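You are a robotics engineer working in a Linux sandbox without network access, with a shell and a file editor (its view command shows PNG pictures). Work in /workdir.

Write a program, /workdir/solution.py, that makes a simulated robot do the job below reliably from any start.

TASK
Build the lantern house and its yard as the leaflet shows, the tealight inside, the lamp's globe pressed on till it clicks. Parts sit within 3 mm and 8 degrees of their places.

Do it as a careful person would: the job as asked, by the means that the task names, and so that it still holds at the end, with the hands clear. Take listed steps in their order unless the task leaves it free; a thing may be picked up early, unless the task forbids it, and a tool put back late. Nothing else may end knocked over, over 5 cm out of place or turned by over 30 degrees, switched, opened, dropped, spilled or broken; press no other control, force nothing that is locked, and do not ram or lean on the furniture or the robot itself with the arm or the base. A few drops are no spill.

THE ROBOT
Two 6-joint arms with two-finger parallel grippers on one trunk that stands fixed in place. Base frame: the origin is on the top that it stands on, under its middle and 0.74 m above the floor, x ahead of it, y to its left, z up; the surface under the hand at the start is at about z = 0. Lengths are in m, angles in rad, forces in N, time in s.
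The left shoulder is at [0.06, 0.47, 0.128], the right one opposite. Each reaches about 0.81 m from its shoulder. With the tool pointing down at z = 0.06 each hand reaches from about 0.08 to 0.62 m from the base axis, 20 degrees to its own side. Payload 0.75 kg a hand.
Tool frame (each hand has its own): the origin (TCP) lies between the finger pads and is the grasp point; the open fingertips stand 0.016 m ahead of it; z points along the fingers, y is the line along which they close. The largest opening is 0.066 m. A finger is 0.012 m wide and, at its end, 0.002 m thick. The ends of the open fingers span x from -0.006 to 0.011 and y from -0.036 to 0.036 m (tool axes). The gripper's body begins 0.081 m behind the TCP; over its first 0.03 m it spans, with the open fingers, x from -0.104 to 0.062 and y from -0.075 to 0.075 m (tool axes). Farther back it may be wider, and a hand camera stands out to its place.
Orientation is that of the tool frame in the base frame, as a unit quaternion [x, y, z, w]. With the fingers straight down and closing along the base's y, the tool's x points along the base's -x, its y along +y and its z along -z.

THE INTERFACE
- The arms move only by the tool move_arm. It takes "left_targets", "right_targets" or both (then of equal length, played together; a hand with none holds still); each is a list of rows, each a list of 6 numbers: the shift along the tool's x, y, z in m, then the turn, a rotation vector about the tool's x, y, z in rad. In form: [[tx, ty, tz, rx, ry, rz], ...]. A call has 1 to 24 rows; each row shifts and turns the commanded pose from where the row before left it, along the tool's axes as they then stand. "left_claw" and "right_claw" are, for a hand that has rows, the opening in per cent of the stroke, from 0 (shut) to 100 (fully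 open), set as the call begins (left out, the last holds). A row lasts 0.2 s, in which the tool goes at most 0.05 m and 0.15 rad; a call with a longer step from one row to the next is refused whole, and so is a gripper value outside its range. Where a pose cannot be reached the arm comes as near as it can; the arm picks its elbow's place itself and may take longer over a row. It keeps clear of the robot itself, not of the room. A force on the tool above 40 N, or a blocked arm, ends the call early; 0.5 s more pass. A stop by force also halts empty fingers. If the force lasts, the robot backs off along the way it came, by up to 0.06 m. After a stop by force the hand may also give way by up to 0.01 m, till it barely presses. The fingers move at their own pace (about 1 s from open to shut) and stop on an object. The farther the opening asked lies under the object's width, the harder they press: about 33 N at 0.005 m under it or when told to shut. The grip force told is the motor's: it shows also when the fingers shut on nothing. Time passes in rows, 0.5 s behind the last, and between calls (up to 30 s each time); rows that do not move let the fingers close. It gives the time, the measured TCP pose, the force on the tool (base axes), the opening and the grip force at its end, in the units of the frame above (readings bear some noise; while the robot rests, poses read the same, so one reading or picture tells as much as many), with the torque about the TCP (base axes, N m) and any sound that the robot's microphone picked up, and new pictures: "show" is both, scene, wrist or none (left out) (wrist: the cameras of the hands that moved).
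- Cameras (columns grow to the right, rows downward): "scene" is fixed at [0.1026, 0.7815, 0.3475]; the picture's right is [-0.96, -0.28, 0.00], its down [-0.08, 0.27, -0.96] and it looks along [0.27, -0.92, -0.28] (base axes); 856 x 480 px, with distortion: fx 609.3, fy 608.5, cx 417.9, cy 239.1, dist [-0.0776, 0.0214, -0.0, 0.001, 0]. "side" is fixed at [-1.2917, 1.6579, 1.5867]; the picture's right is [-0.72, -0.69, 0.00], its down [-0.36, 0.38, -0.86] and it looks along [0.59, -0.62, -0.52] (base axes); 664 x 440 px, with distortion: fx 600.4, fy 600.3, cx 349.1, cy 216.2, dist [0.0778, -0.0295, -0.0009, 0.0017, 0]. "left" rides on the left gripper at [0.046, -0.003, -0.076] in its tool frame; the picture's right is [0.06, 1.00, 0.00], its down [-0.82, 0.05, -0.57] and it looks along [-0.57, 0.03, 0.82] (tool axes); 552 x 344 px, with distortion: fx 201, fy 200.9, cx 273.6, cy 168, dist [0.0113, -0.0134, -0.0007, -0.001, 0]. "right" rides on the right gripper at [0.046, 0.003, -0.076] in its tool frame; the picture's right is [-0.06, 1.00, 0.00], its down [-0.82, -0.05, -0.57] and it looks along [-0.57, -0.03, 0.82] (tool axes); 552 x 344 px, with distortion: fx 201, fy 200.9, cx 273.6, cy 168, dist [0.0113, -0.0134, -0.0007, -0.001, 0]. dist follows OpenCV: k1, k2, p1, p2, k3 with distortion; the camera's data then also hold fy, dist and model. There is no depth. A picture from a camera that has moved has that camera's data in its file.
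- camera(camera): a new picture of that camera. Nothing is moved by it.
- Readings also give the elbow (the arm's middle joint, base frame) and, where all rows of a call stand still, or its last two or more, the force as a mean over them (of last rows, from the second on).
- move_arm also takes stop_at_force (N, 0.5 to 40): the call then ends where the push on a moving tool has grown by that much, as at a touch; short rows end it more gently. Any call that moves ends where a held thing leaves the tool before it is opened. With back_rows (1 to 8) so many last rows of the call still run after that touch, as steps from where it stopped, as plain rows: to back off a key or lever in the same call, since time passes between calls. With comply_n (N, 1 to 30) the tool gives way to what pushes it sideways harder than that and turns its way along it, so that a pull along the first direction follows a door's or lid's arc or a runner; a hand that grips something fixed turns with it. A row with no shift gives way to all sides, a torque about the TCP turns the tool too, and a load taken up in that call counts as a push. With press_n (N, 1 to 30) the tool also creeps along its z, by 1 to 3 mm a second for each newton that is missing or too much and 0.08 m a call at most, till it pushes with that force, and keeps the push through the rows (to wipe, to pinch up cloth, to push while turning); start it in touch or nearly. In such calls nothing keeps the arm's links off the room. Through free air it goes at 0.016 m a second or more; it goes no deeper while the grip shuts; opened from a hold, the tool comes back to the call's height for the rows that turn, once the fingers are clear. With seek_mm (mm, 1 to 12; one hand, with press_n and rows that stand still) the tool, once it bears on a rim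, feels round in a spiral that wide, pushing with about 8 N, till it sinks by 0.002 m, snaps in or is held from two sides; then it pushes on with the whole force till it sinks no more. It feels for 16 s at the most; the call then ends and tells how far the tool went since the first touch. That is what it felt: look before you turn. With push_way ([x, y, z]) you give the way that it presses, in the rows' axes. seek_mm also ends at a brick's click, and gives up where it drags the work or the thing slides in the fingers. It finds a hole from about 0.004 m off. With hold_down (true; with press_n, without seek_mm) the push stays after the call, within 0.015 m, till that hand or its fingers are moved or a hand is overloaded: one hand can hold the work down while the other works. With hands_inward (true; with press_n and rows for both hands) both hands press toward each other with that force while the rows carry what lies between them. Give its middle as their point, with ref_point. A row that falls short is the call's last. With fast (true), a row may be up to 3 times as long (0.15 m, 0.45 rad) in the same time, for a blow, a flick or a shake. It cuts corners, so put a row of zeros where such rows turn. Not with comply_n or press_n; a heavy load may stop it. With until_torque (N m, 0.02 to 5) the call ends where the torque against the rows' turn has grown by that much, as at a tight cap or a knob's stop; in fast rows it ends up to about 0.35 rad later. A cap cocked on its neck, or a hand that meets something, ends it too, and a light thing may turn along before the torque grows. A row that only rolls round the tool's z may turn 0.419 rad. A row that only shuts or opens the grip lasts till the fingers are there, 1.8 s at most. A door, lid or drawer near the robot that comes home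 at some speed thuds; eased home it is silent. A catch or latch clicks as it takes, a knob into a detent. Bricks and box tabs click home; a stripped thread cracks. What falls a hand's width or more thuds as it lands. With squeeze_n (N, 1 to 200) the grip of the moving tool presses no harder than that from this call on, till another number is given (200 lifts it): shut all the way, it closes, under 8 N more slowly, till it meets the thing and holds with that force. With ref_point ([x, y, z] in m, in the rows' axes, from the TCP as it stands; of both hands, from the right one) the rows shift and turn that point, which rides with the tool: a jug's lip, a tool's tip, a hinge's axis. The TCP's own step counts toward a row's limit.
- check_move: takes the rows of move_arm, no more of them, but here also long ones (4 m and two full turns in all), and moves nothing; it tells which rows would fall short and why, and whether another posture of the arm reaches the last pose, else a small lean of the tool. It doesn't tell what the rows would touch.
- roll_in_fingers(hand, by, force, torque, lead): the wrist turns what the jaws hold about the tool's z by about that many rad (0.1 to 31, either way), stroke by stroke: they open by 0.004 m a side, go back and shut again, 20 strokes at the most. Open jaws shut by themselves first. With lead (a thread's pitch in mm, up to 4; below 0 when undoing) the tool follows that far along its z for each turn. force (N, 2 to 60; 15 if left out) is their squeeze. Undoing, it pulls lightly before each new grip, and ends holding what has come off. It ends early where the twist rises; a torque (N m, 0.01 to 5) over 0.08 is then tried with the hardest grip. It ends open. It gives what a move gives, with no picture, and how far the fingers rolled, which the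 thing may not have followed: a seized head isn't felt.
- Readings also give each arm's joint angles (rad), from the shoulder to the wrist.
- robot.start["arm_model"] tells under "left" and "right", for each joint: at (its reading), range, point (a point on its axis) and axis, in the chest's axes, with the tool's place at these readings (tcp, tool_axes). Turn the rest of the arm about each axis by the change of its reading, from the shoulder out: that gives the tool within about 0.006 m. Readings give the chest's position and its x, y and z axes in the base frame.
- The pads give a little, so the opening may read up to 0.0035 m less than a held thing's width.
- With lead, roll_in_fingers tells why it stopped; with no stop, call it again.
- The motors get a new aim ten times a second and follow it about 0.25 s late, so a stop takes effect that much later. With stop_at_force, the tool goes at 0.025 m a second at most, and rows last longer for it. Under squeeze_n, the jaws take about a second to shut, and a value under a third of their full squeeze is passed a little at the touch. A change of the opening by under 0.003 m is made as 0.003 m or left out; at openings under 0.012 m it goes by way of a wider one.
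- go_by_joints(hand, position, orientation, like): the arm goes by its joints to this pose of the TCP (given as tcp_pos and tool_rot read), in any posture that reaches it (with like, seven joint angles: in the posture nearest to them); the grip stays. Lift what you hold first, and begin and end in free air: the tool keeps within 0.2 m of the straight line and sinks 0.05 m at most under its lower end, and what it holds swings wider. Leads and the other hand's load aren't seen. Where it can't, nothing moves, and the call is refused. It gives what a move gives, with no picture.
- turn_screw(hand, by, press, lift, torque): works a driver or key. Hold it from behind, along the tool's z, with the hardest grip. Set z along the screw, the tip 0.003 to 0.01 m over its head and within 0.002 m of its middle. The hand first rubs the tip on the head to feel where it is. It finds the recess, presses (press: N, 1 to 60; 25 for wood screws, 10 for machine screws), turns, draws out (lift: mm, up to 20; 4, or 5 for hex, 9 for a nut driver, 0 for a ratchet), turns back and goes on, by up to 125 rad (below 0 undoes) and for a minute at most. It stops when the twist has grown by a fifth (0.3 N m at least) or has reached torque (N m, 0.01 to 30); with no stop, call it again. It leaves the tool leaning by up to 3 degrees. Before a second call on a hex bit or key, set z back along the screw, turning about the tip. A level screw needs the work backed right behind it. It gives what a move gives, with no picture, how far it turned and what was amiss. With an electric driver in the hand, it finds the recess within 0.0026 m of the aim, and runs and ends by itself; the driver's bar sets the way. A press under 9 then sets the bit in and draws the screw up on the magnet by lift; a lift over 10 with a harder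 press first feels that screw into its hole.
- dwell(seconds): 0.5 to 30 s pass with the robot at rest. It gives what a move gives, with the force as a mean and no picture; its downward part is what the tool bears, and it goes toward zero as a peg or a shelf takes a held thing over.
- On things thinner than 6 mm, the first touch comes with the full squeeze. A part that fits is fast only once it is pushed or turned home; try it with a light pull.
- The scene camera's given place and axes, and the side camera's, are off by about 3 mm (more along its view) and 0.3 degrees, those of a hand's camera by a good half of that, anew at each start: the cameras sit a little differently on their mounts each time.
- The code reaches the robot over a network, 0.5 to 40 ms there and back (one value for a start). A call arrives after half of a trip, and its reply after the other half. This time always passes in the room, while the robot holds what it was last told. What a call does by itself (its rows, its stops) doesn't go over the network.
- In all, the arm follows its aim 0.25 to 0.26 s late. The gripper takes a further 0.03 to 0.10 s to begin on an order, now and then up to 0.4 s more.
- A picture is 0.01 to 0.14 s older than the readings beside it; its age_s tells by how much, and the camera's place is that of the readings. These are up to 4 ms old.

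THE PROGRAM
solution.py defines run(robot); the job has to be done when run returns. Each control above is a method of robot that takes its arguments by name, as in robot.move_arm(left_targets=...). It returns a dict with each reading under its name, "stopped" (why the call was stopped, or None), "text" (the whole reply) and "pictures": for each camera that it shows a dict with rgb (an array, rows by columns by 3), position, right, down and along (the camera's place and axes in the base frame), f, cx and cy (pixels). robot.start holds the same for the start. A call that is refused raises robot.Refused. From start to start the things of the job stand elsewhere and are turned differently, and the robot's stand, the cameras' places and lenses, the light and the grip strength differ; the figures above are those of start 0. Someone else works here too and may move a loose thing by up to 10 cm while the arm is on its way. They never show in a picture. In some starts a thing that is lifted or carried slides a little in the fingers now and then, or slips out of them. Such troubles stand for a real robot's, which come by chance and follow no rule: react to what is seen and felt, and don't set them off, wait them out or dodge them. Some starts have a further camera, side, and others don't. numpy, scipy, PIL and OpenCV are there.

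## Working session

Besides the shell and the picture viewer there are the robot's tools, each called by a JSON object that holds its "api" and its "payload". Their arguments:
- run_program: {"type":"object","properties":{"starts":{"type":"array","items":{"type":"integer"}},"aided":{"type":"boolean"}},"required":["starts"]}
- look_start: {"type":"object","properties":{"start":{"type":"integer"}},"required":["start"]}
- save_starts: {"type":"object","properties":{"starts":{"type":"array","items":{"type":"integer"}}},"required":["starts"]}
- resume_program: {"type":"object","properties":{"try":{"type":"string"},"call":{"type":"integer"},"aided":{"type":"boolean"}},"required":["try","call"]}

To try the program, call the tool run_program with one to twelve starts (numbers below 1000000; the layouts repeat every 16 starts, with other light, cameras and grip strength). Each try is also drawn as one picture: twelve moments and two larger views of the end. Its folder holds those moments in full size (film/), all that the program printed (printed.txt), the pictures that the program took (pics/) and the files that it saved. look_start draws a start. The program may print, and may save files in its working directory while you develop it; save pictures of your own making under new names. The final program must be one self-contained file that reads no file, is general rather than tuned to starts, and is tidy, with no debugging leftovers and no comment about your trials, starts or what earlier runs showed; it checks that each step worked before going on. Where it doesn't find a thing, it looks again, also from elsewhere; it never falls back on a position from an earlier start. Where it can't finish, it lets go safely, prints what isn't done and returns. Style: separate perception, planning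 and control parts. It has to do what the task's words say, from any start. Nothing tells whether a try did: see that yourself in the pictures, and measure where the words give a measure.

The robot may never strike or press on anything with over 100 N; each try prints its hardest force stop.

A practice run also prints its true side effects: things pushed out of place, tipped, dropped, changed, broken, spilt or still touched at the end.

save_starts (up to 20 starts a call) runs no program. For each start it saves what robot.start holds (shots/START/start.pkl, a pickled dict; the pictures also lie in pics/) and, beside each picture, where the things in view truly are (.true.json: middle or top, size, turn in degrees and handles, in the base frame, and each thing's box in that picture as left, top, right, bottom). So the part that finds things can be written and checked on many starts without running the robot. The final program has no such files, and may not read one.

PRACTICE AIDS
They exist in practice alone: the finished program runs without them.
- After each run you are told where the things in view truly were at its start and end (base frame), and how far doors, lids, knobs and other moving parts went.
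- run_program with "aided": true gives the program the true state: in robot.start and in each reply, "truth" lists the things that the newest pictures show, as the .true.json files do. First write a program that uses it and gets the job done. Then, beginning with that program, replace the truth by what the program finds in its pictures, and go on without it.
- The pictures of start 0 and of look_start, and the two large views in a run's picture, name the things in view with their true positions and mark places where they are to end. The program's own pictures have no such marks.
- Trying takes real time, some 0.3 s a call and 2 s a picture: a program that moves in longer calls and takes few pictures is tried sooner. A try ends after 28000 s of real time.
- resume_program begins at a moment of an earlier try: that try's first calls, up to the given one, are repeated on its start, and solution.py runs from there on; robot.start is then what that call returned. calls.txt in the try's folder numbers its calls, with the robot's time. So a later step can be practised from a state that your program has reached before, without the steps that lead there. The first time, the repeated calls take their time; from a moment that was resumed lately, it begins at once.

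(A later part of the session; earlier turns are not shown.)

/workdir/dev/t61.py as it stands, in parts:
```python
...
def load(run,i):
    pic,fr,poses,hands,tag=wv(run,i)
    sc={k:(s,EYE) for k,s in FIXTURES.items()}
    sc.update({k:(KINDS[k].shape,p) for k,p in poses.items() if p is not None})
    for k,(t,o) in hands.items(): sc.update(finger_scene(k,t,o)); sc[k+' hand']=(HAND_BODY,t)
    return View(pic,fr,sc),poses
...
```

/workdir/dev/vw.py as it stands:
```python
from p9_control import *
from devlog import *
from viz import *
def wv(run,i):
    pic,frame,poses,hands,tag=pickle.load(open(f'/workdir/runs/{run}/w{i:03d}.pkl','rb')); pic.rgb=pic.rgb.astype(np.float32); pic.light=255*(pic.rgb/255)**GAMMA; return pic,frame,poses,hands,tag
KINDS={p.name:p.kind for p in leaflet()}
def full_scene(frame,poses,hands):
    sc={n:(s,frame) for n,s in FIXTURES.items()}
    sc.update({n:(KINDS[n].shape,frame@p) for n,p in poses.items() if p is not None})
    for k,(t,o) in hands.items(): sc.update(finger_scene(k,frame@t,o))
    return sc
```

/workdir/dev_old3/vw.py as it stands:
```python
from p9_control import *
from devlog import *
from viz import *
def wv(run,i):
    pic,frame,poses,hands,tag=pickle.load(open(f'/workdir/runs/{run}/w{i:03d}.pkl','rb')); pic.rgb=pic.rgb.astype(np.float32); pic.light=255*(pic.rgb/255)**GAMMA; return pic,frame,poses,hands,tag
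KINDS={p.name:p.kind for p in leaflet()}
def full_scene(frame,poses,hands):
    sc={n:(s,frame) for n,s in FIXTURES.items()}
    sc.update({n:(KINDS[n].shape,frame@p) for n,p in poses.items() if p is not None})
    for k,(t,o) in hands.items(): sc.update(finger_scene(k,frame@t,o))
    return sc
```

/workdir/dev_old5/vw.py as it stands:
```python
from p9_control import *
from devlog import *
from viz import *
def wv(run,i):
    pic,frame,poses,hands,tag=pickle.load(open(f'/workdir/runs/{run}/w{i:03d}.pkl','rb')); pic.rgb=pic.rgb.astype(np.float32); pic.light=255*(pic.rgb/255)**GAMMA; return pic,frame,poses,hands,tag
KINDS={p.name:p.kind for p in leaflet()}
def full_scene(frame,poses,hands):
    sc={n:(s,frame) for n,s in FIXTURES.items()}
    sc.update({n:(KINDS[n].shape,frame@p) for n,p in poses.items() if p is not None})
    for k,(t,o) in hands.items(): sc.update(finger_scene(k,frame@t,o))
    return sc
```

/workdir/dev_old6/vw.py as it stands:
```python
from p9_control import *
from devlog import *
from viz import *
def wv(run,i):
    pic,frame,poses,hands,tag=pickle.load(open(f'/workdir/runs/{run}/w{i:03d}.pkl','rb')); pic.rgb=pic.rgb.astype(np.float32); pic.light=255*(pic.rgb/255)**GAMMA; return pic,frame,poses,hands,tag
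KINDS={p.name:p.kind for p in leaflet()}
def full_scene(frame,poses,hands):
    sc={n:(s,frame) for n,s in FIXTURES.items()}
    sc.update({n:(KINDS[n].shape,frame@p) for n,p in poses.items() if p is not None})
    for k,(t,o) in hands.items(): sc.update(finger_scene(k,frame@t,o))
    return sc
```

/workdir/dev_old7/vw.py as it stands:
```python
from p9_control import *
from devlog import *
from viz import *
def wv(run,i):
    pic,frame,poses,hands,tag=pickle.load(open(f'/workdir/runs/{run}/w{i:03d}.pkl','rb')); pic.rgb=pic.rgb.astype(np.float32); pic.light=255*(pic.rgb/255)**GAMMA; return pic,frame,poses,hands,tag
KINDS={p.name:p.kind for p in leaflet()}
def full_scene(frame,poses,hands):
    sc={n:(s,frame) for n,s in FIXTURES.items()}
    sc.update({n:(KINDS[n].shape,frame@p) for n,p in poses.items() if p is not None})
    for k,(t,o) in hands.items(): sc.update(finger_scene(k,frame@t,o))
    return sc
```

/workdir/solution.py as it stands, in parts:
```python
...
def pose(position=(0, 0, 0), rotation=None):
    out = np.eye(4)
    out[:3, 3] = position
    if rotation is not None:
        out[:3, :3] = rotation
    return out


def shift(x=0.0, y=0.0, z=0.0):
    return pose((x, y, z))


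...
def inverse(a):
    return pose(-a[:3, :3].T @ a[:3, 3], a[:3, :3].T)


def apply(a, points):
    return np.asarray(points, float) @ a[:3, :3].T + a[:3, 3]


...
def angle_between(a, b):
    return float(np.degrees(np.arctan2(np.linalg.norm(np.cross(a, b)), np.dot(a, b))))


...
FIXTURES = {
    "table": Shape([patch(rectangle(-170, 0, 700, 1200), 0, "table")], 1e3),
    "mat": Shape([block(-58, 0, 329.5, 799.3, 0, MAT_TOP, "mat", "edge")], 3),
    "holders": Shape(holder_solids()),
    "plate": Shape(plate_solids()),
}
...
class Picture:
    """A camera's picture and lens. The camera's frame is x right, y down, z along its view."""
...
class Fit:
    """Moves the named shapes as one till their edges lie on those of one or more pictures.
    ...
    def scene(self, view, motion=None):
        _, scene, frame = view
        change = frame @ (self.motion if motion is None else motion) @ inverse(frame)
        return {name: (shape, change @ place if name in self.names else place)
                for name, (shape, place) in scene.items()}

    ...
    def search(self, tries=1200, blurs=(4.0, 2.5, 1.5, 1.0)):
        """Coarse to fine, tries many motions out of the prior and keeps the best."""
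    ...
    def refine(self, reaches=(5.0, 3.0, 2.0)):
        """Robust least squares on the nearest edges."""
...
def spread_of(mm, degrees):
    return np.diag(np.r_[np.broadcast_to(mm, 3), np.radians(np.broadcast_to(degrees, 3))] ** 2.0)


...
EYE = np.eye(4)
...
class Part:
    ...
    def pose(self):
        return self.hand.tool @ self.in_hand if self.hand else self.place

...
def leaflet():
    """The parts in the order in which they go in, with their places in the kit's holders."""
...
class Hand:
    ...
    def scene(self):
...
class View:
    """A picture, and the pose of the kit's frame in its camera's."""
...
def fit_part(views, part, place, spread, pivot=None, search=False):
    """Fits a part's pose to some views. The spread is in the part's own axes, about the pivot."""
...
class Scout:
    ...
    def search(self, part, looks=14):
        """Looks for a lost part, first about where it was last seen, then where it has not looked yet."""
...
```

View /workdir/v/a.png

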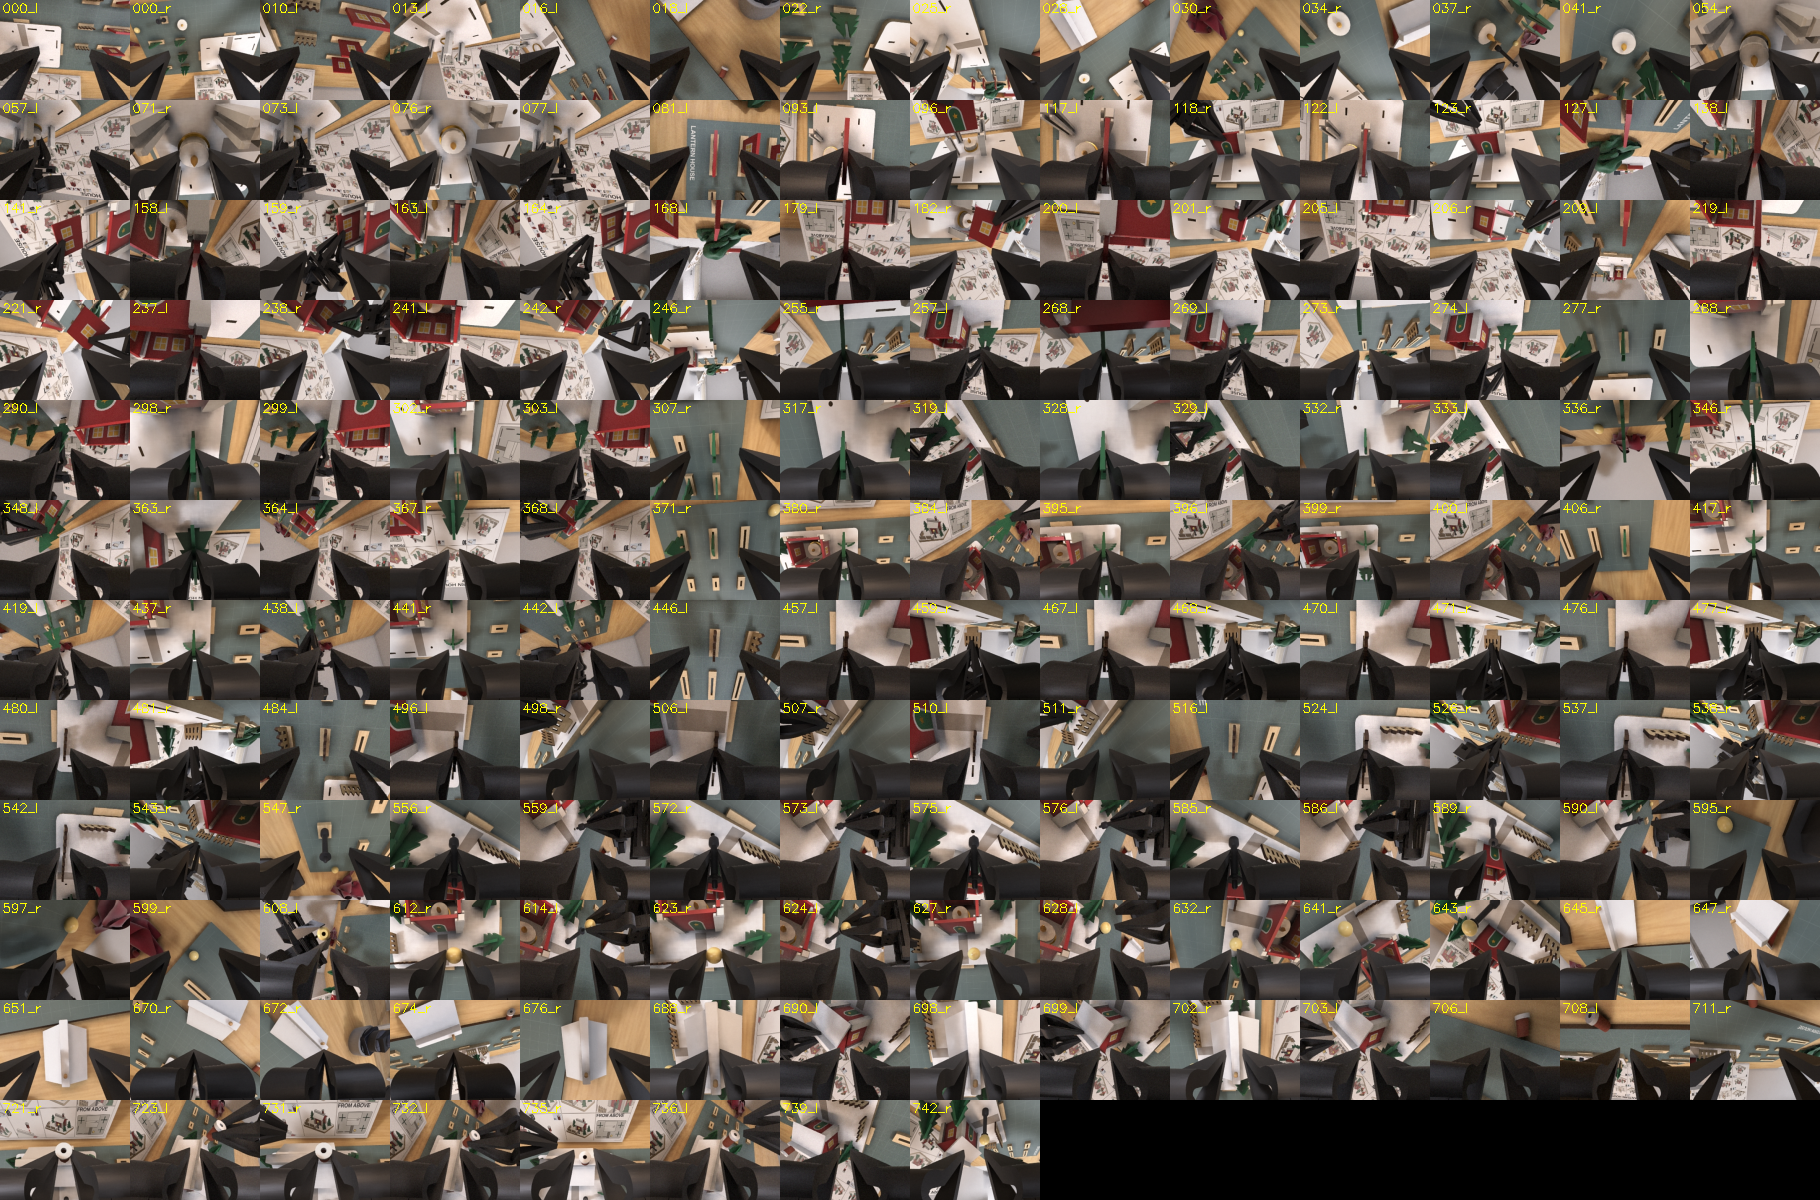

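View /workdir/v/b.png

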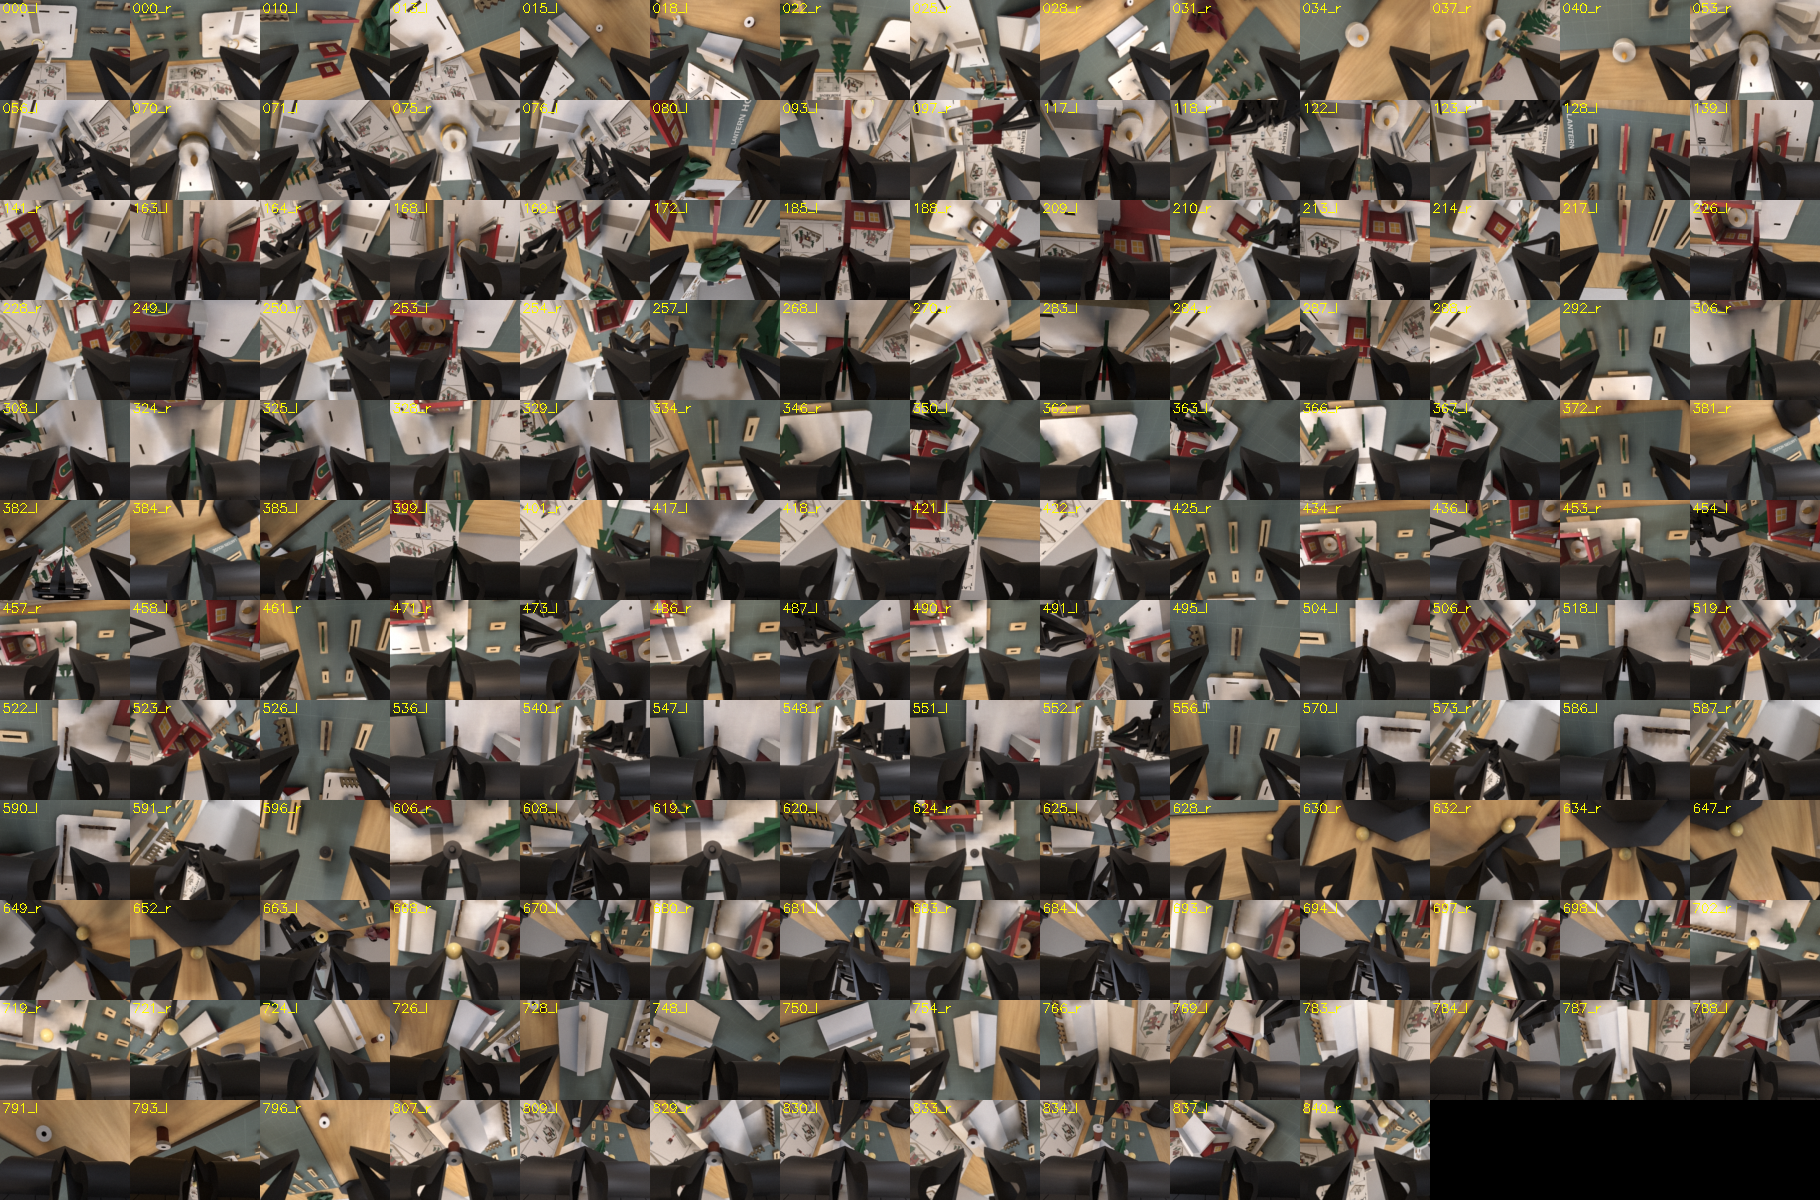

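```bash
cd /workdir/dev; cat > t62.py <<'E'
"""globe and chimney against their leaflet places, from the last pictures of each try"""
from vw import *
import glob,json,sys
SH={3:(-50,50),11:(-50,50),4:(-50,0),5:(-50,0),14:(0,-50),15:(0,-50)}
for d in sorted(glob.glob('../runs/042_start*'))[int(sys.argv[1])::2]:
    s=int(d[-3:]); kit=shift(422,-34)@shift(*SH.get(s%16,(0,0)))
    parts=leaflet(); views=[]
    for f in sorted(glob.glob(d+'/pics/*.png'),key=lambda f:int(f.split('/')[-1].split('_')[0]))[-4:]:
        data=json.load(open(f[:-3]+'json')); data['rgb']=cv2.imread(f)[...,::-1]; pic=Picture(data)
        sc={k:(v,EYE) for k,v in FIXTURES.items()}; sc.update({p.name:(p.kind.shape,p.wanted) for p in parts})
        v=View(pic,inverse(pic.told)@kit,sc); names=[n for n in sc if n not in('globe','chimney')]
        fit=Fit([(pic,v.scene(),EYE)],names,spread_of(8,4)).search(8000,(6,4,2.5,1.5,1)).refine((5,3,2))
        v.frame=fit.motion@v.frame
        if fit.match>0.35: views.append(v)
    out=[]
    for p in (parts[15],parts[17]):
        fit=fit_part(views,p,p.wanted,spread_of(3,6),search=True); p.place=fit.pose
        off=apply(fit.pose,p.kind.middle)-apply(p.wanted,p.kind.middle)
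        out.append('%s off %s tilt %.1f (m %.2f n %d)'%(p.name,off.round(1),angle_between(fit.pose[:3,2],Z),fit.match,fit.count))
    print(s,len(views),'views |',' | '.join(out),flush=True)
E
(OMP_NUM_THREADS=1 python3 t62.py 0 > /tmp/w/m0.txt &  OMP_NUM_THREADS=1 python3 t62.py 1 > /tmp/w/m1.txt; wait); cat /tmp/w/m[01].txt | grep views | sort; cd /workdir; grep -c "open(\|pickle\|dbg\|/workdir" solution.py; cmp solution.py runs/042_start209/solution.py && echo "solution.py is the tried one"
```

```text
209 4 views | globe off [-0.  -0.2  0.2] tilt 0.2 (m 0.59 n 56) | chimney off [0.5 0.1 1. ] tilt 0.6 (m 0.75 n 198)
210 4 views | globe off [-0.1 -0.   0.3] tilt 1.6 (m 0.98 n 128) | chimney off [ 0.9 -0.4  0.8] tilt 2.0 (m 0.42 n 102)
215 3 views | globe off [ 0.2 -0.3  0.2] tilt 0.8 (m 0.94 n 68) | chimney off [ 0.3 -1.2  1. ] tilt 0.1 (m 0.65 n 132)
216 4 views | globe off [-0.2 -0.3  0.2] tilt 0.9 (m 0.98 n 153) | chimney off [1.3 0.3 0.5] tilt 1.0 (m 0.52 n 177)
218 4 views | globe off [ 0.1 -0.1  0.2] tilt 1.0 (m 0.87 n 142) | chimney off [ 0.  -1.2  0.5] tilt 0.8 (m 0.73 n 176)
220 4 views | globe off [ 0.  -0.3  0.4] tilt 0.2 (m 0.31 n 33) | chimney off [ 0.7 -0.6  0.8] tilt 1.8 (m 0.71 n 226)
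224 3 views | globe off [-0.4 -0.   0.1] tilt 0.3 (m 0.68 n 81) | chimney off [-0.8  0.1  1.4] tilt 0.9 (m 0.67 n 156)
227 4 views | globe off [-0.1 -0.   0.1] tilt 0.7 (m 0.95 n 199) | chimney off [0.5 0.  0.6] tilt 1.2 (m 0.58 n 169)
228 4 views | globe off [ 0.  -0.1  0.2] tilt 0.9 (m 0.85 n 159) | chimney off [ 0.8 -0.3  0.5] tilt 1.4 (m 0.43 n 109)
235 3 views | globe off [-0.2 -0.2 -0. ] tilt 0.2 (m 0.96 n 52) | chimney off [ 0.3 -0.7  1.1] tilt 0.6 (m 0.88 n 171)
238 3 views | globe off [ 0.2 -0.3  0.4] tilt 0.5 (m 0.93 n 81) | chimney off [-0.1  0.1  0.9] tilt 1.6 (m 0.59 n 115)
239 4 views | globe off [0.1 0.4 0.1] tilt 0.2 (m 0.97 n 146) | chimney off [ 0.6 -0.6 -0.6] tilt 0.3 (m 0.57 n 158)
0
solution.py is the tried one
```

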